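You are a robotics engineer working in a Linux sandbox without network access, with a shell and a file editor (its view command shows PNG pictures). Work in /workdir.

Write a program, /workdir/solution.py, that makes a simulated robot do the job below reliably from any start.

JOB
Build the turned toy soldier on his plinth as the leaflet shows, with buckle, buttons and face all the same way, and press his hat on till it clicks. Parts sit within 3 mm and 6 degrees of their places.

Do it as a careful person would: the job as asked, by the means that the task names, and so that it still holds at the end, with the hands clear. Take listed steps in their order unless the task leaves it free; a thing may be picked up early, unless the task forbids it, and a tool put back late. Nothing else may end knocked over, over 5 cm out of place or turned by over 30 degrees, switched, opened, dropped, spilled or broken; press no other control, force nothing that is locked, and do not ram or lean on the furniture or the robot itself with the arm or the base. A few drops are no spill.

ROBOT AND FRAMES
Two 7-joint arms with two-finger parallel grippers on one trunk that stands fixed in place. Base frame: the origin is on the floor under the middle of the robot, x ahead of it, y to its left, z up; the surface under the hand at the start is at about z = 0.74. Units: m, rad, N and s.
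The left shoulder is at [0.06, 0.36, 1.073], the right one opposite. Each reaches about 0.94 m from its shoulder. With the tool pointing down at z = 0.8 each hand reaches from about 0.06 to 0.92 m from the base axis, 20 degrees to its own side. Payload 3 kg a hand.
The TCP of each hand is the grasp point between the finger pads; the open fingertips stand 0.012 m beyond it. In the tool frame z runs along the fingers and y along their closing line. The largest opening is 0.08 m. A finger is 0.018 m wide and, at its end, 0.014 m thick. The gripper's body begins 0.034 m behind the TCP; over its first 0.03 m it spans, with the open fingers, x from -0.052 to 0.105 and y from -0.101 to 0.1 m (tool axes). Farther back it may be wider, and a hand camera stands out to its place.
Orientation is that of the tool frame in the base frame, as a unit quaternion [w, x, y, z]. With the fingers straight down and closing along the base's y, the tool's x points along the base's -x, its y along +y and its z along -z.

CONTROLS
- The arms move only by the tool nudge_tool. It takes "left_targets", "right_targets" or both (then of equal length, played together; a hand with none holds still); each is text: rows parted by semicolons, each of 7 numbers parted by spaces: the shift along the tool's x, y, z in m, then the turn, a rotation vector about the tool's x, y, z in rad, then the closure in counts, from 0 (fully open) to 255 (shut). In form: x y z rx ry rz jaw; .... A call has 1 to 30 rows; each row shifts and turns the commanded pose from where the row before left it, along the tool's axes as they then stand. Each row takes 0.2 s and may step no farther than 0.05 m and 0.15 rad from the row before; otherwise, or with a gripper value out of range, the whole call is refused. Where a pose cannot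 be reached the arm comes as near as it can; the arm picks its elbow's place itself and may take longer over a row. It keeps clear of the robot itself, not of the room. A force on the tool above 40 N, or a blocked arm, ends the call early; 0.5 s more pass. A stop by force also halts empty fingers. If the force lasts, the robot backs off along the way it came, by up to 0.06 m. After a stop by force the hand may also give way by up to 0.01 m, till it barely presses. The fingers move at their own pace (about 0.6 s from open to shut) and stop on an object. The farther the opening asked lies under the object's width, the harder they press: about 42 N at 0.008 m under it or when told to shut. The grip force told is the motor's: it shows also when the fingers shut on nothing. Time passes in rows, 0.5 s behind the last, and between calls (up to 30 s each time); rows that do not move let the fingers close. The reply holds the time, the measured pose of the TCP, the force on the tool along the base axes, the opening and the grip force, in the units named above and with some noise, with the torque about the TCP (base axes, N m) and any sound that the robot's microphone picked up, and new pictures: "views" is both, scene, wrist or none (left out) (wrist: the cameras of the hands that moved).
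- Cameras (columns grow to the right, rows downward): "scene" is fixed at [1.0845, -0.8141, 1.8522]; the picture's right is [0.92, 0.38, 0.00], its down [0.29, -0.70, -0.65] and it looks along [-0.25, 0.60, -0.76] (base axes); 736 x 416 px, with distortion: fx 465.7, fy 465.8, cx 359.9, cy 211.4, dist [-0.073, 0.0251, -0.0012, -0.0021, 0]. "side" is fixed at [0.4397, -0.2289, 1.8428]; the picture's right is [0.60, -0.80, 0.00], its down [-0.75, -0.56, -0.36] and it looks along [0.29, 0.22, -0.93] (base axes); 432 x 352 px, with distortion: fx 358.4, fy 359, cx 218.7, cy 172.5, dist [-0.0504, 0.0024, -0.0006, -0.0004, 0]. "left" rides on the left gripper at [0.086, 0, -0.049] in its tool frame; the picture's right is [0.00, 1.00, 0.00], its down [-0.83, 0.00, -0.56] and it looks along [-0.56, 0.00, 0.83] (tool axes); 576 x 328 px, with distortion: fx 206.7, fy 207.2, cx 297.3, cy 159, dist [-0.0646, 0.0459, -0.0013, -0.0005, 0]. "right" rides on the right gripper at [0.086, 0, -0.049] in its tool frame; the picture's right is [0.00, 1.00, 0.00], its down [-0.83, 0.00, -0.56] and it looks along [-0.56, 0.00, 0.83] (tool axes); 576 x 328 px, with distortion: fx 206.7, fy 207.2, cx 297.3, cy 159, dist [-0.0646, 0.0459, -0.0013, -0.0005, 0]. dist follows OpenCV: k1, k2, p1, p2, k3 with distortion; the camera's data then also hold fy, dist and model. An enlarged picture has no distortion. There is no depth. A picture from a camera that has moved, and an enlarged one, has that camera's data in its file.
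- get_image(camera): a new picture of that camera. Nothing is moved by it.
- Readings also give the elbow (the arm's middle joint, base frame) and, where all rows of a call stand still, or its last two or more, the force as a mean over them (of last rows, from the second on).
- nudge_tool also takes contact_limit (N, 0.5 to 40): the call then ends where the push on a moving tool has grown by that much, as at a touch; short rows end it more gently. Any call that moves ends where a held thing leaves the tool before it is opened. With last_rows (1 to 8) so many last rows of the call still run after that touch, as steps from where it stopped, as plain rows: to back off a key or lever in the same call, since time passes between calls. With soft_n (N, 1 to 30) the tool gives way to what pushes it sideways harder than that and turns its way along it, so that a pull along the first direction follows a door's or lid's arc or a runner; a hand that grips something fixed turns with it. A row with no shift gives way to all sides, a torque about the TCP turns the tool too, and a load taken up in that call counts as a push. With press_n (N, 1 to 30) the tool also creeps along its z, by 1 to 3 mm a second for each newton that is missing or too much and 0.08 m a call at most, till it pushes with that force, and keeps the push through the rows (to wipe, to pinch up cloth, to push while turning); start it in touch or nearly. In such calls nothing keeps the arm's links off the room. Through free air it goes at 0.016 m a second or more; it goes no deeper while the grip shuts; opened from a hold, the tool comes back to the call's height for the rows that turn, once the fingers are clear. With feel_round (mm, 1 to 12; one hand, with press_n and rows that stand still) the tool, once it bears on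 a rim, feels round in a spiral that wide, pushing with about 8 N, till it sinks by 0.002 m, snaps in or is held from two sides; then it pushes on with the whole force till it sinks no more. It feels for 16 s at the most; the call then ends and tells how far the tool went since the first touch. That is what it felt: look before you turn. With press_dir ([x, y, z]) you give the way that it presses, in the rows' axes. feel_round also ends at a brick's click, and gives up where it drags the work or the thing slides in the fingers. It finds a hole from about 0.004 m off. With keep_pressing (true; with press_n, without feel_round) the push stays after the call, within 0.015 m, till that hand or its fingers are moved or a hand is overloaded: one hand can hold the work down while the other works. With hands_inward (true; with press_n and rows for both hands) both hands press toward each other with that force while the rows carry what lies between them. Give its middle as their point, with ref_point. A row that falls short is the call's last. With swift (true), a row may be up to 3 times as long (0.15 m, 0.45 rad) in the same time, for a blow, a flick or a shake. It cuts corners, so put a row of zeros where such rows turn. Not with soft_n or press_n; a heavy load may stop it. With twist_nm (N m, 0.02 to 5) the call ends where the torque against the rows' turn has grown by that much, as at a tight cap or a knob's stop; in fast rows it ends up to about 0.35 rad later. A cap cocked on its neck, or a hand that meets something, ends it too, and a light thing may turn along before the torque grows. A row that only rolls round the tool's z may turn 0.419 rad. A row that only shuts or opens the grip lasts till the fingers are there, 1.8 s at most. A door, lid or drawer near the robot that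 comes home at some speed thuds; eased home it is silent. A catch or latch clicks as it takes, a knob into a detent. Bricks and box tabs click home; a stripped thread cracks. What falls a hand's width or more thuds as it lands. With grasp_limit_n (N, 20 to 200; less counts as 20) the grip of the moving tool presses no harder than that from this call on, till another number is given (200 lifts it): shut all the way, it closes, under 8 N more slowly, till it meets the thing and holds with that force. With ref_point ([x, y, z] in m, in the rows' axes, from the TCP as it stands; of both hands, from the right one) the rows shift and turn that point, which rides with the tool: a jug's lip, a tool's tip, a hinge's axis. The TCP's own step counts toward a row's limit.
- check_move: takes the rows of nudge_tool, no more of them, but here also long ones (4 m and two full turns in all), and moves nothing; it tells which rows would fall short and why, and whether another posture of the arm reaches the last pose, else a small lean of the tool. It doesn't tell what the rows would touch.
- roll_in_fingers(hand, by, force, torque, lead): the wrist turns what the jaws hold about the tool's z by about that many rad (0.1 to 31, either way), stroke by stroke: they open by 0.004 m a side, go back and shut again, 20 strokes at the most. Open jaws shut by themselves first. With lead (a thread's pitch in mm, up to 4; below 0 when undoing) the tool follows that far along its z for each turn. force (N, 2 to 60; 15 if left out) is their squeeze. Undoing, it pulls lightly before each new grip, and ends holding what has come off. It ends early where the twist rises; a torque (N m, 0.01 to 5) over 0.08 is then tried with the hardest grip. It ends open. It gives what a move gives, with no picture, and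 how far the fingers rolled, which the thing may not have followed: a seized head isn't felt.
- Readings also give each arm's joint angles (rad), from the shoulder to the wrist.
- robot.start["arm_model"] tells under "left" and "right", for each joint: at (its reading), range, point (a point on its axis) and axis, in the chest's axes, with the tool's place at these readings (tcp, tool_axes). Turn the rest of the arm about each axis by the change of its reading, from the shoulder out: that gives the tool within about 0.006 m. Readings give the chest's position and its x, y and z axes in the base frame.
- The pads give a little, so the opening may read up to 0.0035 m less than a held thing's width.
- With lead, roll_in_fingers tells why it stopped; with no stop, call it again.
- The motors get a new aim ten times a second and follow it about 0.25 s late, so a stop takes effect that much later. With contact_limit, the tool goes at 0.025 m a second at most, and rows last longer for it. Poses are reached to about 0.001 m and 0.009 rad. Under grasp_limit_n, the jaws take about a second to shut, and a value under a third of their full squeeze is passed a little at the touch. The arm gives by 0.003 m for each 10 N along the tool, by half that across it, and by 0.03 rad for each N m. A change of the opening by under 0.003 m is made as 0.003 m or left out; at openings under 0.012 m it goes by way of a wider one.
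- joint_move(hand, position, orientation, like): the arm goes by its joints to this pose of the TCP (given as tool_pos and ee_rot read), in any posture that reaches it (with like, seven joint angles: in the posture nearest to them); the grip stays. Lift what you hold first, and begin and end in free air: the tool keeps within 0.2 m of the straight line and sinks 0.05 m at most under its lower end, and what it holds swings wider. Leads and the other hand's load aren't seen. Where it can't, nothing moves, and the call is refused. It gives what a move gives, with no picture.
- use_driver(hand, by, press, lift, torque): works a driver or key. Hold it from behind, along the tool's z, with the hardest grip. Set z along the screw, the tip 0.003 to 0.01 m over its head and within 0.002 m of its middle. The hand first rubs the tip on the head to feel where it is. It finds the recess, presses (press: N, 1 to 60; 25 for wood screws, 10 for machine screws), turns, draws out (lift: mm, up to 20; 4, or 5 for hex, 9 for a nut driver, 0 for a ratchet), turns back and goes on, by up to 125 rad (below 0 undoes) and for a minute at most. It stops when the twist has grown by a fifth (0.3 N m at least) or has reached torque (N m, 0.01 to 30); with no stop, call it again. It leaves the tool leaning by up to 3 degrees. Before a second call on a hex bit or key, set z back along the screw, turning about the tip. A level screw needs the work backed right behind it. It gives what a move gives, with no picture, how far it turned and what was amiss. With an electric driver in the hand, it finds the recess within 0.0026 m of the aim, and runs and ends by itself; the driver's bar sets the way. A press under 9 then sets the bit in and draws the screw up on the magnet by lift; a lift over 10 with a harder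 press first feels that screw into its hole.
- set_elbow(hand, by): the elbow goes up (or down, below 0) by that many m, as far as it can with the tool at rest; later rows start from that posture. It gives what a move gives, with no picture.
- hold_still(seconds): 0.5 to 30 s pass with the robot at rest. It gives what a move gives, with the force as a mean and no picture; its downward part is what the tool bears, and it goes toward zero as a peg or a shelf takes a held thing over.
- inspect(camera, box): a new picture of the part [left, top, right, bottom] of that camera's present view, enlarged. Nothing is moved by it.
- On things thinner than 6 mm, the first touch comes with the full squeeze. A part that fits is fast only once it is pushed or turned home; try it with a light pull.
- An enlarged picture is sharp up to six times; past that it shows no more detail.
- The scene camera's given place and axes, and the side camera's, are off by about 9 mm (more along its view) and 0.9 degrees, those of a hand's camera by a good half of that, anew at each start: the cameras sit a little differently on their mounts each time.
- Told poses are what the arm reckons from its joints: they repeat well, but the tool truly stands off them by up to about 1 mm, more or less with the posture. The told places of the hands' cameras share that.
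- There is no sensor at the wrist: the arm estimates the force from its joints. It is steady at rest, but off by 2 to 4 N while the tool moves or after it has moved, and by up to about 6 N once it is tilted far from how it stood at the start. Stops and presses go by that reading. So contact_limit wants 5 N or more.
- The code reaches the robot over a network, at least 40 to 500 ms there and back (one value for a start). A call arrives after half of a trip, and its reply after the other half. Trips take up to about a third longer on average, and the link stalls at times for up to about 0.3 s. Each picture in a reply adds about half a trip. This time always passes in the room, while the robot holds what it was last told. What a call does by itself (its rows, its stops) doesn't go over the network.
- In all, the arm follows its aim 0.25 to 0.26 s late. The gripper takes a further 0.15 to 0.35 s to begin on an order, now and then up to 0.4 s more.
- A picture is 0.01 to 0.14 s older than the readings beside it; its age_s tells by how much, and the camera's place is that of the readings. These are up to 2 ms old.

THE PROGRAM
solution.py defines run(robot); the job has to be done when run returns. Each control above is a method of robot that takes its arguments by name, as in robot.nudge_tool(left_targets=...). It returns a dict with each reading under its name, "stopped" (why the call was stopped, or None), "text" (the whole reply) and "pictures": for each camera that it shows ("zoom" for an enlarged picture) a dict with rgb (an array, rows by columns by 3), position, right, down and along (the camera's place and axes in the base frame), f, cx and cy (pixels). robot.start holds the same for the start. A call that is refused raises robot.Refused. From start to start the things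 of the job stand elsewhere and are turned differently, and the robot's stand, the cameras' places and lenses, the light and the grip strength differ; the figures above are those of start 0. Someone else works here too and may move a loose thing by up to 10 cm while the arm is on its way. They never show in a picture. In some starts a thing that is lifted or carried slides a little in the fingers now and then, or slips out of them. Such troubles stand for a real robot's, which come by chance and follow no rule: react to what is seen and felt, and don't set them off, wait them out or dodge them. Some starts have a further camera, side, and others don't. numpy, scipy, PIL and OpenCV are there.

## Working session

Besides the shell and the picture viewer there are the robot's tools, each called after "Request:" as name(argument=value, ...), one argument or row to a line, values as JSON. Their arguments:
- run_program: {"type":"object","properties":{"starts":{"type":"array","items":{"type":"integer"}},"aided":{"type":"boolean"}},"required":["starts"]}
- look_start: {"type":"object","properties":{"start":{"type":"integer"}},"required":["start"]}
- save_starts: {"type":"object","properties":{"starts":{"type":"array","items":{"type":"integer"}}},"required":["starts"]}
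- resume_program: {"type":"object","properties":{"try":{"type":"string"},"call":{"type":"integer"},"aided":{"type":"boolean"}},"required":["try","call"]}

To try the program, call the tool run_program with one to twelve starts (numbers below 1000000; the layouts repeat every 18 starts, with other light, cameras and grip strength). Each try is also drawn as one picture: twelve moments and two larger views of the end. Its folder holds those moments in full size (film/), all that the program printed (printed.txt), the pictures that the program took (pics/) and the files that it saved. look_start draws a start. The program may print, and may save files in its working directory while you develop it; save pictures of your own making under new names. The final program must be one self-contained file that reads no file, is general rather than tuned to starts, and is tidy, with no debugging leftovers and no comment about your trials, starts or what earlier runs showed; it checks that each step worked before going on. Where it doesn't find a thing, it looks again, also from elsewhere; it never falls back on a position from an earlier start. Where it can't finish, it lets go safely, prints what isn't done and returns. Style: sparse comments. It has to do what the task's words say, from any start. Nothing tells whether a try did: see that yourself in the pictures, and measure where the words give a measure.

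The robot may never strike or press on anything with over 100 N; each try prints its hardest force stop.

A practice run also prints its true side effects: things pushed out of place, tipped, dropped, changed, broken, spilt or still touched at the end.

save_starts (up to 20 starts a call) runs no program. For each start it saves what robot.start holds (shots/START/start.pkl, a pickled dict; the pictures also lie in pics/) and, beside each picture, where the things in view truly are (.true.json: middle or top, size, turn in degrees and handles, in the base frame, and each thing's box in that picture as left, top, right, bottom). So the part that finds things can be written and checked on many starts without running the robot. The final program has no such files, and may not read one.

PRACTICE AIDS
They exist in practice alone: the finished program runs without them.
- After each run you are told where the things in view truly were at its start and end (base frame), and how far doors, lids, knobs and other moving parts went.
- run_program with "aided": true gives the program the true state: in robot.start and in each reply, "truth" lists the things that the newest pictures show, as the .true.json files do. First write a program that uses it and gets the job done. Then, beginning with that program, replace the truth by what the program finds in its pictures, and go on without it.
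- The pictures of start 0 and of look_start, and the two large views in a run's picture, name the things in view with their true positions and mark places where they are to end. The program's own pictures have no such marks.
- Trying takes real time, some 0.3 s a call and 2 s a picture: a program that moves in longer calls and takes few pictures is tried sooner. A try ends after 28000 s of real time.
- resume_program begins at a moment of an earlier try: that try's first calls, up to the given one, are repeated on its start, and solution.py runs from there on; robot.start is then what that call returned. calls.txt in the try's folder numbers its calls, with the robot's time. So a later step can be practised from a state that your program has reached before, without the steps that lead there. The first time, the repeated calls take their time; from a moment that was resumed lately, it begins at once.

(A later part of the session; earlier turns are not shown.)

```bash
cd /workdir; cat runs/030_start78/log.txt | cut -c1-400 | tail -40; wc -l src/*.py
```

```text
 738.8 DRAG (array([947.9, 326.4, 764. ]), array([-45. ,   0.7,   0. ]))
 742.1   open 0 -> 0.0
 746.3   homed [-0.2  0.   0.5] F [-1.3  0.3 -1.7]
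 748.6 [948.8 326.8 766.7] [948.6 326.7 767.3] [-1.7  0.9  1.4] d [-0.2 -0.1  0.7] r [-0.1  0.2  0.1]
 751.3 [948.7 327.  763.5] [948.8 326.9 764.3] [-0.5  1.   0.7] d [ 0.  -0.1  0.8] r [-0.1  0.2  0.1]
 754.1 [948.8 327.  762.5] [948.9 326.9 764.3] [-1.   0.8  2.5] d [ 0.1 -0.1  1.8] r [-0.1  0.2  0.1]
 756.8 [948.7 327.  761.5] [949.1 326.8 764.3] [-1.5  1.   4.6] d [ 0.4 -0.2  2.8] r [-0.1  0.1  0.1]
 759.9 [948.7 326.7 760.6] [948.8 326.6 764.4] [-1.9  1.2  5.6] d [ 0.1 -0.1  3.8] r [-0.1 -0.   0.1]
 762.6 [945.7 327.  760.8] [946.1 326.8 764.5] [-1.6  1.4  5.1] d [ 0.4 -0.2  3.7] r [-0.1 -0.2  0.1]
 765.4 [942.6 327.  760.4] [942.5 327.3 764.3] [0.4 0.4 2.9] d [-0.1  0.2  3.9] r [-0.1 -0.   0.1]
 768.2 [939.7 327.2 760.6] [940.3 327.2 764.4] [2.  2.  4.4] d [ 0.6 -0.   3.8] r [-0.1 -0.2  0.2]
 770.9 [936.6 327.1 760.5] [937.1 327.5 764.7] [0.7 1.2 5.8] d [0.5 0.4 4.2] r [-0.2 -0.2  0.1]
 773.7 [933.6 327.1 760.6] [934.1 327.7 764.5] [-0.6  2.2  6. ] d [0.5 0.6 3.9] r [-0.2 -0.   0.2]
 776.4 [930.4 327.1 760.6] [930.3 327.1 761. ] [-0.7  0.5  0.5] d [-0.2  0.   0.5] r [-0.1  0.1  0.1]
 779.2 [927.6 327.3 760.6] [927.4 327.  761.1] [-0.4  2.2 -0.6] d [-0.2 -0.3  0.6] r [-0.1  0.1  0.1]
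 781.9 [924.3 327.3 760.7] [925.  327.1 761.3] [ 0.   2.  -0.1] d [ 0.7 -0.1  0.7] r [-0.1  0.1  0.1]
   213 src/a_geom.py
   118 src/b_const.py
   238 src/c_vision.py
    48 src/d_kin.py
   135 src/e1_room.py
   226 src/e2_find.py
   305 src/f_hand.py
   319 src/g_plan.py
   574 src/h_job.py
  2176 total
```

```bash
cd /workdir; cat src/g_plan.py
```

```text
# ---------------------------------------------------------------- choosing a grip

@dataclass
class Grips:
    """Tool poses in the part's frame, by turn and by place on the pads, and how poor a hold each is."""
    poses: np.ndarray
    cost: np.ndarray
    width: float
    opening: float


@lru_cache(None)
def side_grips(kind, band=0, rough=False):
    """A rough grip may press on buckle, buttons or nose; it will do to shift a part, but not to build it in."""
    low, high, width = KINDS[kind].bands[band]
    fold = KINDS[kind].fold
    sides = [a for a in range(0, 360 // fold, 15) if fold == 2 or rough or abs(a % 180 - 90) <= 30] if fold else [0]
    steepest = 150 if rough or not fold else 70
    middles = np.array([(x, 0, z) for x in (-5, -2.5, 0, 2.5, 5) for z in np.arange(3, 11.1)])
    line = np.linspace(low - high, high - low, 21)[:, None] / 2
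    poses, costs = [], []
    for side, pitch in itertools.product(sides, range(-steepest, steepest + 1, 10)):
        R = rot_z(side * DEG) @ rot_y(pitch * DEG) @ DOWN
        p = middles[:, None] + line * R[2]
        held = ((abs(p[..., 0]) < 7.5) & (p[..., 2] > -5) & (p[..., 2] < np.minimum(11.6, 17 - abs(p[..., 0])))).mean(1) * (high - low)
        poses.append([pose(((low + high) / 2 * UP - R @ m) * MM, R) for m in middles])
        cost = 1.2 * (1 - held / (high - low)) + 0.03 * np.hypot(middles[:, 0], middles[:, 2] - 3)
        cost += fold == 1 and abs(side % 180 - 90) > 30
        if not rough:
            _, down, along = apply(inv(poses[-1][0] @ MOUNT), -0.03 * UP)
            cost += 0.15 * (pitch * DEG) ** 2 + 4 * max(np.arctan2(-down, along) - 0.45, 0)
            cost += 2 * max(0.7 - angle_between(R @ MOUNT[:3, 3], UP), 0) * (not KINDS[kind].steady)
        cost[(held < min(4.0, 0.9 * (high - low))) | (middles[:, 0] != 0) & (pitch == 0)] = np.inf
        costs.append(cost)
    return Grips(np.array(poses), np.array(costs), width * MM, (width + (10 if fold == 1 else 7)) * MM)


def end_grips(kind):
    """Grips that close along the part's axis; the yoke is taken by its plate, beside the peg."""
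    length, beside = (0.009, 0.024) if kind == "yoke" else (SHAPES[kind].height, 0.0)
    depths = {"arm": (5, 7, 8, 9, 10), "yoke": (-2, 0, 2, 4, 6)}.get(kind, (3, 6, 9, 11, 13))
    middles = np.array([(x, 0, z) for x in (-7, -6, -5, -4, -2, 0, 2, 4, 5, 6, 7) for z in depths]) * MM
    turns = [rot_z(a * DEG) @ rot_x(s * np.pi / 2) for s in SIDES for a in (range(0, 360, 20) if beside else [0])]
    poses = [[pose((beside, 0, length / 2) - R @ m, R) for m in middles] for R in turns]
    cost = 150 * np.maximum(abs(middles[:, 0]) + 0.003, middles[:, 2])
    return Grips(np.array(poses), np.tile(cost, (len(turns), 1)), length, min(length + 0.008, WIDEST))


def spins(kind, T, steps=24):
    """All poses that the part's symmetry makes the same as T."""
    ways_up = [T, T @ pose(SHAPES[kind].height * UP, rot_x(np.pi))] if kind == "leg" and abs(T[2, 2]) < 0.7 else [T]
    return [U @ pose(R=rot_z(a)) for U in ways_up for a in np.linspace(0, 2 * np.pi, KINDS[kind].fold or steps, endpoint=False)]


def turned_about(T, pivot, R):
    return pose(pivot, R) @ pose(-pivot) @ T


def backed(T, by):
    return T @ pose((0, 0, -by))


class Site:
    """The cost of each grip on a thing in any of several poses, worked out closely only on demand."""

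    def __init__(self, hand, thing, grips, poses, cost, opening, rise, taking):
        self.hand, self.thing, self.opening, self.rise, self.taking = hand, thing, opening, rise, taking
        self.tools = poses[:, None] @ grips[:, :, None]
        self.dip = 1.1 * CLEARANCE * taking  # to take a flat part deeply, the fingertips may graze what it lies on
        self.cost = cost + np.zeros(self.tools.shape[:3])
        lowest = (self.tools[..., 2, :3] @ finger_points(opening, dense=False).T).min(-1) + self.tools[..., 2, 3]
        self.cost[(self.tools[..., 2, 2] > 0.2) | (lowest + self.dip < TABLE + CLEARANCE)] = np.inf
        turn, which = np.nonzero(np.isfinite(self.cost).any(1))
        tools = self.tools[turn, np.where(np.isfinite(self.cost), lowest, 0)[turn, :, which].argmax(1), which]
        clear = hand.room.gap(spread(tools, PALM_POINTS[False]), [thing], far=0.001).min(1) > -0.002
        tools[:, :3, 3] += 0.005 * unit(hand.chain.shoulder - tools[:, :3, 3])
        self.q, reach = np.zeros((*self.cost.shape[::2], 7)), np.full(len(tools), np.inf)
        if clear.any():
            self.q[turn[clear], which[clear]], reach[clear] = hand.postures(tools[clear], 5, travel=0.03)
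        for failed in hand.room.mishaps:
            reach += 1.5 * (np.linalg.norm((tools - failed) * (1, 1, 1, 10), axis=(1, 2)) < 0.45)
        self.cost[turn, :, which] += reach[:, None]
        self.tight, self.stage = np.zeros(self.cost.shape), np.zeros(self.cost.shape, int)

    def total(self):
        return self.cost + self.tight + 0.05 * (2 - self.stage)

    def narrow(self):
        """Drops the turns that are no good; tells which are left."""
        kept = np.isfinite(self.cost + self.tight).any((1, 2))
        self.tools, self.cost, self.q, self.tight, self.stage = (
            a[kept] for a in (self.tools, self.cost, self.q, self.tight, self.stage))
        return kept

    def best(self):
        """The index of the cheapest grip and pose that are clear, if there is one."""
        while np.isfinite(self.total().min()):
            index = np.unravel_index(self.total().argmin(), self.cost.shape)
            if self.stage[index] == 2:
                return index
            self.refine(index)
        return None

    def refine(self, index):
        """First the hand in all grips of that turn at once, then this grip with its ways in and out."""
        if self.stage[index] == 0:
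            index = (index[0], np.flatnonzero(np.isfinite(self.cost[index[0], :, index[2]])), index[2])
            gap = self.gaps(self.tools[index])
            gap *= self.hand.chain.solve(self.tools[index], np.tile(self.q[index[::2]], (len(gap), 1)), 12)[1]
        else:
            tool = self.tools[index]
            raised = np.array([shifted(tool, s * self.rise * UP) for s in (0.15, 0.4, 0.7, 1)])
            gap = min(self.gaps(np.array([backed(tool, d) for d in (0, 0.008, 0.018, 0.032, 0.05)])).min(),
                      self.gaps(raised, carrying=True).min())
            gap *= self.hand.chain.solve(np.array([backed(tool, 0.05), raised[-1]]), np.tile(self.q[index[::2]], (2, 1)))[1].all()
        self.tight[index] = np.where(gap > CLEARANCE, 0.5 * (1 - gap / 0.008) ** 2, np.inf)
        self.stage[index] += 1

    def gaps(self, tools, carrying=False):
        room, thing = self.hand.room, self.thing
        fingers, own = spread(tools, finger_points(self.opening)), self.taking and not carrying
        gap = room.gap(fingers + self.dip * UP, [thing], far=0.008).min(1)
        gap = np.minimum(gap, room.palm_gap(tools, [] if own else [thing]) - 0.002)
        return np.where(thing.shape.distance(apply(inv(thing.T), fingers)).min(1) > CLEARANCE, gap, 0) if own else gap


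@dataclass
class Plan:
    hand: Hand
    cost: float
    grips: Grips
    opening: float
    take: np.ndarray  # the tool in the frame of the thing as it lies
    grip: np.ndarray  # the tool in the frame of the thing once it is held
    end: np.ndarray
    postures: list
    rough: bool


def plan_move(hand, thing, grips, endings, rise, held=None, opening=None):
    """The best grip that takes the thing and leaves it in one of the end poses for that grip's turn, or None.

    The closing fingers may first turn the thing into the pose that it is held in."""
    starts, opening = spins(thing.kind, thing.T if held is None else held, 72 if opening else 24), opening or grips.opening
    take = Site(hand, thing, grips.poses, np.array([starts]), grips.cost[..., None], opening, 0.03, True)
    if take.best() is None:
        return None
    poses = grips.poses[take.narrow()]
    ends, extra = endings(poses[:, 0, :3, :3])
    possible = np.where(np.isfinite(take.total()).any(2), 0, np.inf)
    sites = [take, Site(hand, thing, poses, ends, possible[..., None] + extra[:, None], grips.opening, rise, False)]
    for _ in range(3000):
        costs = [site.total() for site in sites]
        total = costs[0].min(2) + costs[1].min(2)
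        if np.isinf(total.min()):
            break
        g = np.unravel_index(total.argmin(), total.shape)
        picks = [(*g, cost[g].argmin()) for cost in costs]
        stages = [site.stage[index] for site, index in zip(sites, picks)]
        if min(stages) == 2:
            return Plan(hand, total[g], grips, opening, inv(thing.T) @ take.tools[picks[0]], poses[g], ends[picks[1][::2]],
                        [site.q[index[::2]] for site, index in zip(sites, picks)], held is not None)
        sites[np.argmin(stages)].refine(picks[np.argmin(stages)])
    return None


def plan_onward(hand, endings, rise):
    """The best end pose for the load as it now sits in the fingers, or None."""
    grip = inv(hand.load.T)
    ends, extra = endings(grip[None, :3, :3])
    site = Site(hand, Thing(hand.load.kind, hand.tcp @ hand.load.T), grip[None, None], ends, extra, hand.opening, rise, False)
    index = site.best()
    return index and Plan(hand, site.total()[index], None, hand.opening, None, grip, ends[index[::2]],
                          [None, site.q[index[::2]]], False)


def seatings(step, seat, turns):
    """For each turn of a grip: poses to let the part go in, and their costs."""
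    drops = (0.001, 0.006, 0.012) if step.depth > 40 else (0.001,)
    ends = np.tile([shifted(T, drop * UP) for drop in drops for T in spins(step.kind, seat)], (len(turns), 1, 1, 1))
    return ends, 40 * (ends[..., 2, 3] - seat[2, 3])


def plan_step(hand, thing, step, seat):
    return plan_move(hand, thing, side_grips(step.kind), partial(seatings, step, seat), step.depth * MM + 0.015)


def free_spots(room, thing, hands):
    """Level places that lie well clear of everything else, within easy reach of all these hands."""
    size, ring = thing.shape.size, np.linspace(0, 2 * np.pi, 16, endpoint=False)
    ring = np.c_[np.cos(ring), np.sin(ring), 0 * ring] * (size + 0.006) + 0.002 * UP
    spots = np.concatenate([plan_grid(z, 0.015).reshape(-1, 3) for z in (TABLE, TABLE + 0.009)])
    spots = spots[(abs(room.gap(spots[:, None] + ring, [thing]) - 0.002) < 0.001).all(1) & (within(room.top, spots) > size + 0.015)]
    apart = np.min([np.linalg.norm((spots - t.middle)[:, :2], axis=1) - t.shape.size - 0.05 * t.built
                    for t in room.things if t is not thing and t.kind in KINDS], axis=0) - size
    apart = np.minimum(apart, room.gap(spots + 0.03 * UP, [thing], far=0.021) * 4 - 0.014)
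    cost = 25 * np.maximum(0.07 - apart, 0) + 8 * np.maximum(spots[:, 1] + 0.2 - room.wall, 0)
    cost += sum(8 * abs(np.linalg.norm((spots - hand.chain.shoulder)[:, :2], axis=1) - 0.62) for hand in hands)
    cost += 2 * np.linalg.norm(spots - thing.middle, axis=1) + 20 * np.maximum(0.07 - within(room.top, spots), 0)
    cost[apart < 0.015] = np.inf
    for _ in range(3):
        if np.isfinite(cost.min()):
            spot = spots[cost.argmin()]
            cost[np.linalg.norm(spots - spot, axis=1) < 0.07] = np.inf
            yield spot


def put_downs(thing, spot, builder, anyhow, turns):
    """For each turn of a grip: poses at the spot with the closing line level, and their costs.

    Best is upright or near enough to fall upright, then lying with the top toward the builder's shoulder."""
    kind, shape, away = KINDS[thing.kind], thing.shape, unit((spot - builder.chain.shoulder) * (1, 1, 0))
    tools, drops = zip(*[(rot_z(heading(away) + yaw * DEG) @ rot_y(pitch * DEG) @ DOWN, drop) for yaw in range(0, 360, 45)
                         for pitch in range(-40, 81, 10) for drop in (0.0, 0.01)[:1 + anyhow]])
    R = np.array(tools) @ turns.transpose(0, 2, 1)[:, None]
    tilt, fallen = np.round(np.arccos(R[..., 2, 2].clip(-1, 1)) / DEG), thing.T[2, 2] < 0.7
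    cost = np.full(tilt.shape, 8.0 if anyhow else np.inf) + tilt / 90
    for rest in [t for t in kind.tilts + kind.fallen if 70 < t < 100 and (fallen or not kind.steady)]:
        lying = 2 + 0.6 * np.arccos((-R[..., 2] @ away).clip(-1, 1)) ** 2 + abs(tilt - rest) / 8
        cost = np.where(abs(tilt - rest) <= 16, lying, cost)
    if kind.steady:
        standing = 1.5 * tilt / kind.steady + 0.3 * (R[..., 0] @ away) ** 2 * (kind.fold == 1)
        cost = np.where(tilt <= kind.steady * (fallen or anyhow), standing, cost)
    poses = np.tile(np.eye(4), (*tilt.shape, 1, 1))
    poses[..., :3, :3], poses[..., :3, 3] = R, spot - R @ shape.middle
    poses[..., 2, 3] = spot[2] + np.where(tilt < 70, 0.001, 0.003) + drops - (R[..., 2, :] @ shape.edges[::5, :3].T).min(-1)
    return poses, cost + 200 * np.array(drops)


def rough_holds(room, thing):
    """Ways to take the thing, the plainest first: grips, the pose it turns into as the fingers shut, the opening."""
    kind = KINDS[thing.kind]
    families = [side_grips(thing.kind, band, True) for band in range(len(kind.bands))]
    yield from ((grips, thing.T, grips.opening) for grips in families)
    if thing.kind == "yoke" and thing.T[2, 2] < -0.3:
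        yield end_grips("yoke"), resting(thing.shape, swing(thing.T[:3, 2], thing.T[:3, 2] * (1, 1, 0)) @ thing.T[:3, :3],
                                         thing.middle, apply(thing.T, thing.shape.corners)[:, 2].min()), 0.045
    if abs(thing.T[2, 2]) < 0.5 and not kind.fold:
        if thing.kind in ("arm", "boot", "leg"):
            axis, grips = thing.T[:3, 2], end_grips(thing.kind)
            yield grips, thing.T, grips.opening
            if abs(axis[2]) < 0.13:
                yield grips, turned_about(thing.T, thing.T[:3, 3], swing(axis, axis * (1, 1, 0))), grips.opening
        for leeway, skew in itertools.product((0.002, 0.012), (15, -15, 30, -30, 45, -45, 58, -58)):
            for grips, (low, high, _) in zip(families, kind.bands):
                pivot = apply(thing.T, (low + high) / 2 * MM * UP)
                turned_by = [turned_about(thing.T, pivot, rot_z(s * skew * DEG)) for s in (0.5, 1)]
                opening = grips.width / np.cos(skew * DEG) + 0.022 * abs(np.tan(skew * DEG)) + 0.007
                if opening < WIDEST and room.gap(spread(np.array(turned_by), thing.shape.spots[:, :3]), [thing]).min() > -leeway:
                    yield grips, turned_by[1], opening


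def plan_shift(hand, thing, builder):
    """A move to a free place where the builder can take the thing well."""
    spots = list(free_spots(hand.room, thing, {hand, builder}))
    for (grips, held, opening), spot in itertools.product(rough_holds(hand.room, thing), spots):
        plan = plan_move(hand, thing, grips, partial(put_downs, thing, spot, builder, False), 0.03, held, opening)
        if plan:
            return plan
    return None


def plan_drag(hand, thing):
    """For a part beyond a grip's reach: the tool's pose with the shut fingertips on its top, and the way to draw it in."""
    room, spots, inward = hand.room, thing.shape.spots, unit((hand.chain.shoulder - thing.middle) * (1, 1, 0))
    points, ways = apply(thing.T, spots[:, :3]), np.arange(0.005, 0.05, 0.005)[:, None] * inward
    ways = ways[np.cumprod(room.gap(points + ways[:, None] + 0.002 * UP, [thing]).min(1) > 0.0005) > 0]
    tops = points[spots[:, 3:6] @ thing.T[2, :3] > 0.9]
    tops = tops[np.argsort(np.linalg.norm((tops - thing.middle)[:, :2], axis=1))]
    R, fingers = rot_z(heading(inward)) @ rot_y(45 * DEG) @ DOWN, finger_points(0.0)
    tip = fingers[(fingers @ R[2]).argmin()] * (1, 0, 1)
    tools = np.array([pose(top - R @ tip, R) for top in tops])
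    q, cost = hand.postures(tools @ pose(R.T @ (-0.002 * UP)), 5)
    for tool, posture in zip(tools[np.isfinite(cost)], q[np.isfinite(cost)]) if len(ways) else ():
        path = np.array([shifted(tool, way + 0.002 * UP) for way in (0 * UP, *ways)])
        if (thing.shape.distance(apply(inv(thing.T) @ path[0], fingers)).min() > CLEARANCE
                and min(room.gap(spread(path, fingers), [thing]).min(), room.palm_gap(path, []).min()) > 0.003):
            return tool, posture, ways[-1]
    return None


def plan_unload(hand, builder):
    thing = Thing(hand.load.kind, hand.tcp @ hand.load.T)
    for spot in free_spots(hand.room, thing, {hand, builder}):
        plan = plan_onward(hand, partial(put_downs, thing, spot, builder, True), 0.03)
        if plan:
            return plan
    raise Trouble(f"no place to set the {thing.kind} down")


def centred(lying, grip):
    """How a part will sit in the tool once the fingers have shut on its sides: midway and square to them."""
    axis, point = lying[:3, 2], apply(lying, grip[2, 3] * UP)
    return shifted(turned_about(lying, point, swing(axis, axis * (1, 0, 1))), (0, -point[1], 0))


def side_views(hand, tool, point):
    """Two poses of the tool, near the given one and turned alike, from which the point shows well and from two sides."""
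    probes = point + lattice((0.016, 0.016, 0), 0.016) - 0.004 * UP
    blockers = [(fingers_shape(round(hand.width / MM)), np.eye(4)), (hand.load.shape, hand.load.T)]
    best = (0.0, [tool])
    for pitch in (0, 20, -20, 40, -40):
        tools = np.array([shifted(tool @ pose(R=rot_y(pitch * DEG)), shift + 0.03 * UP)
                          for shift in lattice((0.06, 0.06, 0.015), 0.03)])
        q, reached = hand.chain.solve(tools, np.tile(hand.q, (len(tools), 1)), 12)
        worth = 1.0 * (reached & hand.free(q) & hand.free((q + hand.q) / 2))
        for k in np.flatnonzero(worth):
            local = apply(inv(tools[k]), probes)
            seen = apply(inv(hand.mount), local)
            shown = (abs(seen[:, :2]) < seen[:, 2:] * (1.0, 0.62)).all(1)
            for shape, T in blockers:
                shown &= ~hidden(local, hand.mount[:3, 3], shape, T, 1 * MM)
            worth[k] = shown.mean() * 0.15 / np.linalg.norm(seen, axis=1).mean()
        sights = unit((tools @ hand.mount)[:, :3, 3] - point)
        pairs = np.outer(worth, worth) * np.minimum(np.linalg.norm(sights[:, None] - sights, axis=-1) + 0.01, 0.7)
        best = max(best, (pairs.max(), tools[list(np.unravel_index(pairs.argmax(), pairs.shape))]), key=lambda b: b[0])
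        if best[0] > 0.15:
            break
    return best[1]
```

```bash
cd /workdir; sed -n 1,420p src/h_job.py
```

```text
# ---------------------------------------------------------------- the job

def measure(thing, views, doubt, slack=0.2 * MM, axes=np.eye(3), first=2.0):
    """Fits the thing's outline closely; gives its pose and the share of the outline that was found."""
    reaches = np.array([first, 1.2, 0.8, 0.5, 0.4]) * MM
    return fit([thing.shape] * len(views), thing.T, views, doubt, reaches, slack, axes)


def nudged(thing, views, extent, axes=np.eye(3), step=0.001):
    """The thing, shifted to where its outline agrees best with the views."""
    shifts = lattice(extent, step) @ axes.T
    score = likeness(thing.shape, thing.T, views, 0.8 * step, shifts, 120 if thing.kind in KINDS else 400)
    return Thing(thing.kind, shifted(thing.T, shifts[(score - 5 * np.linalg.norm(shifts, axis=1)).argmax()]), shape=thing.shape)


def measure_held(held, view, usual):
    """Measures a load; where less than the usual share is found, tries how it may have slid or turned in the fingers."""
    axes, pivot = view.tool[:3, :3], view.tool[:3, 3]
    T, share = measure(held, [view], [0.0004, 0.0003, 0.0004, 0.015, 0.012, 0.015], 0.02 * MM, axes, 1.5)
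    start, needed = held.T, share + 0.06
    for _ in range(3 if share < 0.9 * usual else 0):
        for turn in TURNS_IN_HAND:
            guess = nudged(Thing(held.kind, turned_about(start, pivot, rot(axes @ turn))), [view], (0.01, 0, 0.01), axes)
            other, more = measure(guess, [view], [0.003, 0.0004, 0.003, 0.03, 0.1, 0.03], 0.02 * MM, axes)
            if more > needed:
                T, share, needed = other, more, more + 0.02
        if T is start or share > min(0.6, 0.9 * usual):
            break
        start = T
    start, needed = T, share + 0.05
    for spin in (4, -4, 9, -9, 14, -14) if KINDS[held.kind].fold and share < 0.85 else ():
        guess = Thing(held.kind, start @ pose(R=rot_z(spin * DEG)))
        other, more = measure(guess, [view], [0.001, 0.0003, 0.001, 0.03, 0.03, 0.06], 0.02 * MM, axes, 1.5)
        if more > needed:
            T, share, needed = other, more, more
    return T, share


def measure_spin(thing, views):
    """How far a built part has turned about its own axis, and the share of its outline that was found."""
    guesses = [Thing(thing.kind, thing.T @ pose(R=rot_z(spin * DEG))) for spin in range(-20, 21, 4)]
    T, share = max((measure(g, views, [0.001] * 3 + [0.01, 0.01, 0.06], first=1.5) for g in guesses), key=lambda fit: fit[1])
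    return heading((inv(thing.T) @ T)[:3, 0]), share


def seat_error(thing, seat):
    """How far the part is from its seat: sideways, in height, and in its turn."""
    off = inv(seat) @ thing.T
    turn = np.arccos(np.clip(abs(off[2, 2]), 0, 1))
    if KINDS[thing.kind].fold:
        turn = min(np.linalg.norm(rotvec((inv(T) @ thing.T)[:3, :3])) for T in spins(thing.kind, seat))
    shift = apply(off, thing.shape.middle) - thing.shape.middle
    return np.hypot(*shift[:2]), shift[2], turn


class Job:
    def __init__(self, robot):
        self.room, self.tried = Room(), []
        self.hands = [Hand(robot, name, self.room) for name in ("left", "right")]
        self.done, self.surveys, self.presses, self.looks = 0, 0, 0, 0
        self.clicked, self.facing = False, False

    def use(self, hand):
        for other in self.hands:
            if other is not hand:
                other.park()

    def stack(self):
        return [t for t in self.room.things if t.built]

    def built(self, kind):
        return next(t for t in self.stack() if t.kind == kind)

    def loose(self):
        return [t for t in self.room.things if t.kind in KINDS and not t.built]

    def seat(self, step):
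        T = self.built(step.guide).T @ pose(np.array(step.seat) * MM)
        if step.kind == "head":  # the play of the pegs lets the shoulders stand a little askew to the buckle
            T[:3, :3] = squared(T[:3, :3] + self.built("belt").T[:3, :3])
        return T

    def nearest_hand(self, thing):
        return min(self.hands, key=lambda hand: np.linalg.norm(hand.chain.shoulder - thing.middle))

    def builder(self, hand):
        """This hand if the plinth lies within its easy reach, else the nearer one."""
        plinth = self.built("plinth")
        return hand if np.linalg.norm((hand.chain.shoulder - plinth.middle)[:2]) < 0.78 else self.nearest_hand(plinth)

    # ---- looking over the table

    def prepare(self):
        for hand, other in zip(self.hands, self.hands[::-1]):
            hand.park()
            other.partner = arm_balls(hand.chain, hand.q[None])[0][0]
        for hand in self.hands:
            self.use(hand)
            self.calibrate(hand)

    def calibrate(self, hand):
        """Finds how the camera sits on the hand, from its view of the fingers."""
        hand.travel(hand.viewpoint(np.array([0.55, 0.2 * hand.side, 1.05]), 0.0, 0.0, 0.05))
        views, widths = [], []
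        for width, sides in ((0.016, (0,)), (WIDEST, SIDES)):
            hand.open_to(width)
            for side in sides:
                views.append(hand.snap(apply(hand.tcp, [0, side * (width / 2 + 0.012), -0.003]), 0.026))
                widths.append(hand.width)
        hand.mount, share = true_mount(views, widths)
        if share < 0.5:
            raise Trouble(f"the {hand.name} camera does not show the fingers well")

    def scan(self):
        """Enlarged and whole pictures of the table, each time from other places."""
        x, z, lean, aside = STATIONS[self.surveys % len(STATIONS)]
        self.surveys += 1
        tiles, wides = [], []
        for hand in sorted(self.hands, key=lambda h: h.parked):
            self.use(hand)
            hand.open_to(WIDEST)
            for y, columns in ((0.11 + aside, (0,)), (0.33, SIDES)):
                hand.travel(hand.viewpoint(np.array([x, y * hand.side, z]), 0.0, 0.0, lean * DEG))
                if not self.stack():
                    wides.append(hand.picture(skip=self.room.things))
                    hand.wood = wides[-1].wood = table_tint(wides[-1]) if hand.wood is None else hand.wood
                for column, top in itertools.product(columns, (4, 108)):
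                    left = hand.lens["cx"] + 95 * column - 112
                    tiles.append(hand.picture([left, top, left + 224, top + 127], self.room.things))
        return tiles, wides

    def survey(self):
        """Finds the table, the leaflet and the boards; gives the views to look for the parts in."""
        room, (tiles, wides) = self.room, self.scan()
        if wides:
            room.top = find_top(wides)
            room.wall, room.brink = room.top[:, 1].max() - 0.012, room.top[:, 1].min() - 0.1
            room.things = [refitted(find_leaflet(wides), tiles)]
        boards = [refitted(t, tiles) for t in room.things + find_boards(wides or tiles) if t.kind in FLAT]
        best = {t.kind: t for t in sorted(boards, key=lambda t: t.score)}
        room.things = [t for t in room.things if t.kind not in FLAT] + list(best.values())
        for view in tiles:
            view.blockers += room.blockers(self.stack() + self.loose())
        return tiles

    def find_plinth(self, views):
        room, stack = self.room, self.stack()
        if stack and still_there(as_one(stack), views):
            return
        room.things = [t for t in room.things if not t.built]
        missing = ["plinth"]
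        find_parts(views, room, missing)
        found = None if missing else room.things.pop()
        room.things += stack
        if found is None:
            raise Trouble("the plinth is not to be seen")
        place = np.r_[found.T[:2, 3], TABLE]
        if not stack:
            yaw = heading(found.T[:3, 0]) + np.pi * (found.T[0, 1] < 0)
            room.things.append(Thing("plinth", pose(place, rot_z(yaw)), built=True, berth=0.0))
            return
        whole, near = as_one(stack), views_of(place + 0.05 * UP, 0.03, views)
        turns = [pose(place, rot_z(yaw * DEG)) @ pose(-stack[0].T[:3, 3]) for yaw in range(-180, 180, 10)]
        scores = [likeness(whole.shape, T, near, 1.5 * MM, lattice((0.004,) * 3, 0.002), 500).max() + 0.01 * T[0, 0] for T in turns]
        self.shift_stack(turns[np.argmax(scores)])

    def take_stock(self, views):
        """Forgets the parts that are no longer where they were, and looks for all that are missing."""
        wanted = [step.kind for step in STEPS[self.done:]]
        for thing in self.loose():
            if thing.kind in wanted and (thing.T[2, 3] > TABLE + 0.03 or still_there(thing, views)):
                wanted.remove(thing.kind)
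            else:
                self.room.things.remove(thing)
        find_parts(views, self.room, wanted, fallen=self.surveys > 1)
        if self.surveys > 1 and wanted:
            find_parts(views, self.room, wanted, anyhow=True)

    def shift_stack(self, change):
        for thing in self.stack():
            thing.T = change @ thing.T

    def locate_stack(self, views, shown, extent, extra=()):
        """Moves the built parts, as one piece, to where the views have those shown; tells whether they were found."""
        whole = nudged(as_one(self.stack() + list(extra), shown), views, extent)
        change, share = measure(whole, views, [0.003, 0.003, 0.001, 0.002, 0.002, 0.04], 0.1 * MM)
        if share > 0.35:
            self.shift_stack(change)
        return share > 0.35

    # ---- taking a part

    def study(self, hand, thing):
        """Looks closely at a loose part, and at those beside it, from several sides."""
        self.use(hand)
        hand.open_to(WIDEST)
        views, wides = [], []
        racks = [t for t in self.room.things if t.kind == "head board" and RACK.distance(apply(inv(t.T), thing.middle)) < 0.06]
        others = {t: [] for t in self.loose() if t is not thing and t.berth > 0.001
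                  and np.linalg.norm(t.middle - thing.middle) < t.shape.size + thing.shape.size + 0.025}
        for front in (False, False, True)[:3 if KINDS[thing.kind].fold == 1 else 2]:
            views.append(hand.look_at(thing, views, front=front))
            found = pin_down(thing, views)
            if found.score < 0.25:
                self.room.things.remove(thing)
                raise Trouble(f"the {thing.kind} is not where it was")
            thing.T, thing.score, thing.berth = found.T, found.score, 0.001
            for other, seen in others.items():
                seen.append(hand.snap(other.middle, other.shape.size + 0.012, [other]))
            wides += [hand.snap(thing.middle, 0.08, racks) for _ in racks]
        for board in racks:
            found = refitted(board, wides)
            board.T = found.T if found.score > 0.45 else board.T
        for other, seen in others.items():
            found = pin_down(other, seen)
            if found.score > 0.4:
                other.T, other.berth = found.T, 0.001
        for t in (thing, *others):
            sunk = self.room.gap(apply(t.T, t.shape.edges[:, :3]), [u for u in self.room.things if u.kind not in FLAT]).min()
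            t.T = shifted(t.T, -sunk * UP * (abs(sunk) < 0.003))

    def grasp(self, thing, plan):
        hand = plan.hand
        self.use(hand)
        self.tried = [thing.T @ plan.take, plan.end @ plan.grip]
        hand.opening = plan.opening
        hand.open_to(plan.opening)
        hand.travel(backed(thing.T @ plan.take, 0.05), plan.postures[0])
        views = []
        for close in (False, True):
            if close:
                self.close_in(hand, thing.T @ plan.take)
            view = hand.snap(thing.middle, thing.shape.size + 0.006, [thing])
            if len(outline(view, thing.shape, thing.T, 200)[0]) > 30:
                views.append(view)
                T, share = measure(thing, views, [0.001] * 3 + [0.01] * 3, 0.1 * MM)
                if share < 0.4:
                    T, share = measure(nudged(thing, views, (0.004, 0.004, 0)), views, [0.001] * 3 + [0.02] * 3, 0.1 * MM)
                if min(share, measure(Thing(thing.kind, T), [view], [0.0005] * 3 + [0.005] * 3)[1]) < 0.4:
                    raise Trouble(f"the {thing.kind} has moved")
                thing.T = T
        lying = inv(hand.tcp) @ thing.T @ plan.take @ inv(plan.grip)
        hand.open_to(0.0, grasp_limit_n=SQUEEZE)
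        if not -0.005 < hand.width - plan.grips.width < 0.003 + (plan.opening - plan.grips.opening):
            raise Trouble(f"the fingers missed the {thing.kind}")
        self.room.things.remove(thing)
        hand.load = Thing(thing.kind, inv(plan.grip) if plan.rough else centred(lying, plan.grip), score=0.0)
        hand.held, hand.opening, hand.snapped = hand.width, plan.grips.opening, False

    def close_in(self, hand, goal):
        """The last stretch toward a part, with a light touch."""
        hand.move(backed(goal, 0.02), step=0.005, contact_limit=9)
        hand.home_in(backed(goal, 0.02))
        stopped = hand.glide(shifted(backed(goal, 0.006), hand.aim[:3, 3] - hand.tcp[:3, 3]), step=0.003, contact_limit=7)
        if not stopped:
            stopped = hand.glide(shifted(hand.aim, goal[:3, 3] - hand.tcp[:3, 3]), step=0.0012, contact_limit=7)
        if stopped and np.linalg.norm(goal[:3, 3] - hand.tcp[:3, 3]) > 0.003:
            raise Trouble(stopped)
        if stopped:
            hand.move(shifted(hand.aim, 0.0005 * UP))

    def lift(self, hand):
        hand.move(shifted(hand.aim, 0.008 * UP), step=0.002)
        hand.move(shifted(hand.aim, 0.022 * UP), step=0.008)

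    def check_hold(self, hand):
        """Measures how the load sits in the fingers, which may have changed."""
        load = hand.load
        view = hand.snap(apply(hand.tcp, load.middle), load.shape.size + 0.006, [load])
        T, share = measure_held(Thing(load.kind, view.tool @ load.T), view, load.score or 1.0)
        if share < 0.35 or hand.width < 0.6 * hand.held:
            raise Trouble(f"the {load.kind} does not sit in the fingers as it should")
        load.T, load.score = inv(view.tool) @ T, max(share, load.score)

    # ---- setting a part down

    def let_go(self, hand):
        thing = Thing(hand.load.kind, hand.tcp @ hand.load.T, berth=0.001)
        hand.load = None
        hand.open_to(hand.opening)
        self.room.things.append(thing)
        hand.back_off()
        return thing

    def set_down(self, plan):
        hand, end = plan.hand, plan.end @ plan.grip
        hand.travel(shifted(end, 0.03 * UP), plan.postures[1])
        if hand.glide(shifted(end, 0.012 * UP), step=0.004, contact_limit=8) or hand.glide(end, step=0.0015, contact_limit=6):
            hand.move(shifted(hand.aim, 0.0005 * UP))
        self.let_go(hand).berth = 0.004

    def shift(self, thing):
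        """Moves a part that cannot be built in as it lies, or else one that is in the way of it."""
        beside = sorted(self.loose(), key=lambda t: np.linalg.norm(t.middle - thing.middle))
        leaflet = next(t for t in self.room.things if t.kind == "leaflet")
        for part in [t for t in beside if np.linalg.norm(t.middle - thing.middle) < 0.12]:
            hand = self.nearest_hand(part)
            if part is not thing:
                self.study(hand, part)
            plan = plan_shift(hand, part, self.builder(hand))
            if not plan and leaflet.shape.distance(apply(inv(leaflet.T), part.middle)) < 0.1:
                leaflet.berth = 0.002
                plan = plan_shift(hand, part, self.builder(hand))
            if plan:
                self.grasp(part, plan)
                self.lift(hand)
                return self.set_down(plan)
        self.drag(self.nearest_hand(thing), thing)

    def drag(self, hand, thing):
        plan = plan_drag(hand, thing)
        if plan is None:
            raise Trouble(f"no way to take the {thing.kind}")
        tool, posture, way = plan
        self.use(hand)
        hand.open_to(0.0)
        hand.travel(shifted(backed(tool, 0.03), 0.02 * UP), posture)
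        hand.home_in(shifted(tool, 0.006 * UP))
        hand.move(shifted(hand.aim, -0.0085 * UP), step=0.002)
        hand.move(shifted(hand.aim, way), step=0.004)
        hand.move(shifted(backed(hand.aim, 0.03), 0.02 * UP), step=0.008)
        thing.T, thing.berth = shifted(thing.T, way), 0.004

    # ---- building a part in

    def over_seat(self, plan, step, height):
        """The tool's pose that has the load so high over its seat."""
        seat = self.seat(step)
        end = min(spins(step.kind, seat, 360), key=lambda T: np.linalg.norm(T[:3, :3] - plan.end[:3, :3]))
        return shifted(end, height * UP) @ inv(plan.hand.load.T)

    def height(self, plan, step):
        return (plan.hand.tcp - self.over_seat(plan, step, 0.0))[2, 3]

    def lower(self, plan, step, height, stride, force):
        """Lowers the load to that height over its seat; tells whether it met something on the way."""
        hand = plan.hand
        goal = shifted(hand.aim, (height - self.height(plan, step)) * UP)
        stopped = hand.glide(goal, step=stride, contact_limit=force)
        return bool(stopped)

    def keep_to(self, plan, step):
        """The plan, or a new one if the load has slid in the fingers."""
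        hand = plan.hand
        self.check_hold(hand)
        slide = plan.grip @ hand.load.T
        if np.linalg.norm(slide[:3, 3]) > 0.003 or np.linalg.norm(rotvec(slide[:3, :3])) > 4 * DEG:
            plan = plan_onward(hand, partial(seatings, step, self.seat(step)), step.depth * MM + 0.015)
        if plan is None:
            raise Trouble(f"the {step.kind} has slid in the fingers")
        return plan

    def locate_guide(self, hand, step, above):
        """Measures the part that guides the load, from places near the tool's pose above it."""
        mouth, views = self.seat(step)[:3, 3] + step.depth * MM * UP, []
        for tool in side_views(hand, above, mouth):
            hand.move(*[shifted(above, 0.03 * UP)] * len(views), tool)
            views.append(hand.snap(mouth - 0.012 * UP, 0.04, self.stack()))
        if not (self.locate_stack(views, self.stack(), (0.01, 0.01, 0.002))
                and self.locate_stack(views, [self.built(step.guide)], (0, 0, 0))):
            raise Trouble("the plinth is not where it was")

    def start_on(self, plan, step, aim):
        """Tries to start the load on its pegs or in its hole, aiming by so much along and across the fingers."""
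        hand, depth = plan.hand, step.depth * MM
        aside = rot_z(heading(hand.tcp[:3, 1]) - np.pi / 2)[:, :2] @ aim
        hand.home_in(shifted(self.over_seat(plan, step, depth + 0.002), aside), hand.load.T[:3, 3])
        for _ in range(4):
            before = self.height(plan, step)
            self.lower(plan, step, depth - 0.006, 0.001, 6)
            if self.height(plan, step) < depth - 0.004 or self.height(plan, step) > before - 0.0007:
                break
        return self.height(plan, step) < depth - 0.004

    def push_home(self, plan, step):
        """Lowers the load to its seat; tells whether it truly went along."""
        hand, drop = plan.hand, max(plan.end[2, 3] - self.seat(step)[2, 3], 0.0008)
        for _ in range(3):
            if self.height(plan, step) < drop + 0.0008 or not self.lower(plan, step, drop, 0.002, 8):
                break
        self.check_hold(hand)
        _, high, turn = seat_error(Thing(step.kind, hand.tcp @ hand.load.T), self.seat(step))
        return high < step.depth * MM - 0.004 and turn < 15 * DEG

    def press(self, plan, step):
        hand = plan.hand
        for force in (16, 26, 36):
            if not hand.snapped:
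                self.lower(plan, step, -0.013, 0.001, force)
        self.presses, self.clicked = self.presses + 1, self.clicked or hand.snapped
        hand.move(shifted(hand.tcp, 0.0003 * UP), step=0.002)

    def build_in(self, plan, step):
        """Brings the load over its place, measures both, and lowers it in; gives the plan that it kept to."""
        hand, depth = plan.hand, step.depth * MM
        plan = self.keep_to(plan, step)
        for aim in AIMS:
            hand.travel(self.over_seat(plan, step, depth + 0.016), plan.postures[1])
            self.locate_guide(hand, step, self.over_seat(plan, step, depth + 0.016))
            hand.move(*(self.over_seat(plan, step, depth + h) for h in (0.016, 0.008)), step=0.012)
            plan, before = self.keep_to(plan, step), plan
            above = self.over_seat(plan, step, depth + 0.008)
            if np.linalg.norm(rotvec((inv(hand.tcp) @ above)[:3, :3])) < 12 * DEG:
                if plan is not before:
                    hand.move(above, step=0.003)
                if self.start_on(plan, step, aim) and self.push_home(plan, step):
                    return plan
                hand.move(shifted(hand.aim, max(depth + 0.016 - self.height(plan, step), 0.014) * UP), step=0.004)
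                plan = self.keep_to(plan, step)
        raise Trouble(f"the {step.kind} does not go in")

    def check_seat(self, hand, step, thing):
        """Looks whether the part sits in its place and counts it as built if so; forgets it if it is not there."""
        self.use(hand)
        hand.open_to(WIDEST)
        views, below, located = [], [], False
        for extent in ((0.001, 0.001, 0.006), (0.008, 0.008, step.depth * MM / 2 + 0.004)):
            thing.T = self.seat(step)
            views.append(hand.look_at(thing, views, (45, 58), KINDS[step.kind].fold == 1, self.stack()))
            below.append(hand.snap(thing.T[:3, 3] - 0.02 * UP, 0.06, self.stack() + [thing]))
```

```bash
cd /workdir; sed -n 420,600p src/h_job.py
```

```text
            below.append(hand.snap(thing.T[:3, 3] - 0.02 * UP, 0.06, self.stack() + [thing]))
            located = self.locate_stack(views + below, self.stack(), (0.006, 0.006, 0), [thing])
            seen = [view.behind(self.stack()) for view in views]
            guess = Thing(step.kind, shifted(self.seat(step), (extent[2] - 0.004) * UP))
            thing.T, share = measure(nudged(guess, seen, extent), seen, [extent[0], extent[0], 0.003, 0.02, 0.02, 0.1])
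            aside, high, turn = seat_error(thing, self.seat(step))
            pressed = step.kind != "hat" or self.clicked or self.presses > 2
            if located and pressed and share > 0.4 and aside < 0.0025 and abs(high) < 0.0018 and turn < 4 * DEG:
                spin = heading((inv(self.seat(step)) @ thing.T)[:3, 0]) * (KINDS[step.kind].fold > 0)
                thing.T, thing.built, thing.berth = self.seat(step) @ pose(R=rot_z(spin)), True, 0.0
                self.done += 1
                return
        if not located:
            raise Trouble("the plinth is not where it was")
        if share < 0.45:
            mouth = self.seat(step)[:3, 3] + step.depth * MM * UP
            askew = search(step.kind, mouth, seen, ANY_TILT, mouth[2] - TABLE - np.array([0, 0.006, 0.012, 0.02]))
            thing.T = askew.T
            if askew.score < 0.4:
                self.room.things.remove(thing)

    # ---- turning the face to the front

    def face_error(self, hand):
        """How far the face is turned from buckle and buttons."""
        belt, chest, head = (self.built(kind) for kind in ("belt", "chest", "head"))
        self.use(hand)
        hand.open_to(WIDEST)
        face = hand.look_at(head, [], (58, 70), True, self.stack())
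        body = hand.snap(apply(chest.T, (0, -0.015, 0.01)), 0.035, self.stack())
        if not self.locate_stack([face, body], self.stack(), (0.006, 0.006, 0)):
            raise Trouble("the plinth is not where it was")
        for part, view in ((belt, body), (chest, body), (head, face)):
            spin, share = measure_spin(part, [view.behind(t for t in self.stack() if t is not part)])
            if share < 0.4:
                raise Trouble(f"the {part.kind} does not show well")
            part.T = part.T @ pose(R=rot_z(spin))
        return wrap(heading(head.T[:3, 0]) - heading(belt.T[:3, 0] + chest.T[:3, 0]))

    def turn_hat(self, hand, angle):
        hat = self.built("hat")
        plan = plan_move(hand, hat, side_grips("hat"), partial(seatings, STEPS[-2], hat.T), 0.01)
        if plan is None:
            raise Trouble("no way to take the hat")
        self.grasp(hat, plan)
        self.room.things.append(hat)
        hand.load = None
        hand.move(turned_about(hand.aim, hat.middle, rot_z(angle)))
        hand.open_to(hand.opening)
        hand.back_off()

    def face_front(self):
        """The head turns freely on its peg, and may have done so under the hat."""
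        hand = self.nearest_hand(self.built("plinth"))
        while self.looks < 4 and not self.facing:
            self.looks += 1
            error = self.face_error(hand)
            self.facing = abs(error) < (2 + 0.5 * self.looks) * DEG
            if not self.facing:
                self.turn_hat(hand, -error)

    # ---- the steps

    def do_step(self, step):
        if step.kind == "plume":
            self.face_front()
        seat = self.seat(step)
        parts = [t for t in self.loose() if t.kind == step.kind]
        if not parts:
            raise Trouble(f"no {step.kind} is to be seen")
        thing = min(parts, key=lambda t: np.linalg.norm(t.middle - seat[:3, 3]))
        hand = self.nearest_hand(thing)
        builder = self.builder(hand)
        aside, high, turn = seat_error(thing, seat)
        started = aside < 0.003 and high < step.depth * MM - 0.002 and turn < 10 * DEG
        if not started:
            self.study(hand, thing)
        plan = plan_step(hand, thing, step, seat)
        if builder is not hand and (plan is None or plan.cost > 2):
            plan = min(filter(None, (plan, plan_step(builder, thing, step, seat))), key=lambda p: p.cost, default=None)
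        if plan is None:
            return self.shift(thing)
        self.grasp(thing, plan)
        hand = plan.hand
        if started:
            held = hand.tcp @ hand.load.T
            plan.end = shifted(min(spins(step.kind, seat, 360), key=lambda T: np.linalg.norm(T - held)), MM * UP)
            hand.move(self.over_seat(plan, step, high + 0.0005), step=0.002)
            self.push_home(plan, step)
        else:
            self.lift(hand)
            plan = self.build_in(plan, step)
        if step.kind == "hat":
            self.press(plan, step)
        self.check_seat(hand, step, self.let_go(hand))

    def free_hands(self):
        for hand in self.hands:
            if not hand.parked:
                hand.withdraw()
            if hand.load:
                    self.check_hold(hand)
                self.set_down(plan_unload(hand, self.builder(hand)))

    def regain(self):
        """After a mishap: frees the hands and finds out anew where everything is."""
        self.free_hands()
        if not self.stack():
            self.prepare()
        views, step = self.survey(), STEPS[self.done]
        self.find_plinth(views)
        offered = [t for t in self.loose() if t.kind == step.kind and t.T[2, 3] > TABLE + 0.015
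                   and np.linalg.norm((t.middle - self.seat(step)[:3, 3])[:2]) < 0.012]
        self.room.things = [t for t in self.room.things if t not in offered]
        self.take_stock(views)
        if offered or sum(t.kind == step.kind for t in self.loose()) < sum(s.kind == step.kind for s in STEPS[self.done:]):
            self.room.things.append(Thing(step.kind, self.seat(step)))
            self.check_seat(self.nearest_hand(self.built("plinth")), step, self.room.things[-1])

    def build(self):
        unsure, tries = True, 0
        while self.done < len(STEPS) and tries < MOST_TRIES:
            done, self.tried = self.done, []
            try:
                if unsure:
                    self.regain()
                unsure = False
                if self.done == done:
                    self.do_step(STEPS[done])
            except Exception as trouble:
                print(f"Looking again: {trouble}")
                unsure = True
            tries, self.room.mishaps = (tries + 1, self.room.mishaps + self.tried) if self.done == done else (0, [])

    def leave(self):
        for _ in range(3):
                self.free_hands()
                for hand in self.hands:
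                    hand.park()
                return
        print("The hands could not be taken clear.")


def run(robot):
    job = Job(robot)
    job.build()
    job.leave()
    if job.presses and not job.clicked:
        print("The hat did not click.")
    if job.looks and not job.facing:
        print("The face may not look the way of buckle and buttons.")
    if job.done < len(STEPS):
        print("Not built in:", ", ".join(step.kind for step in STEPS[job.done:]))
```

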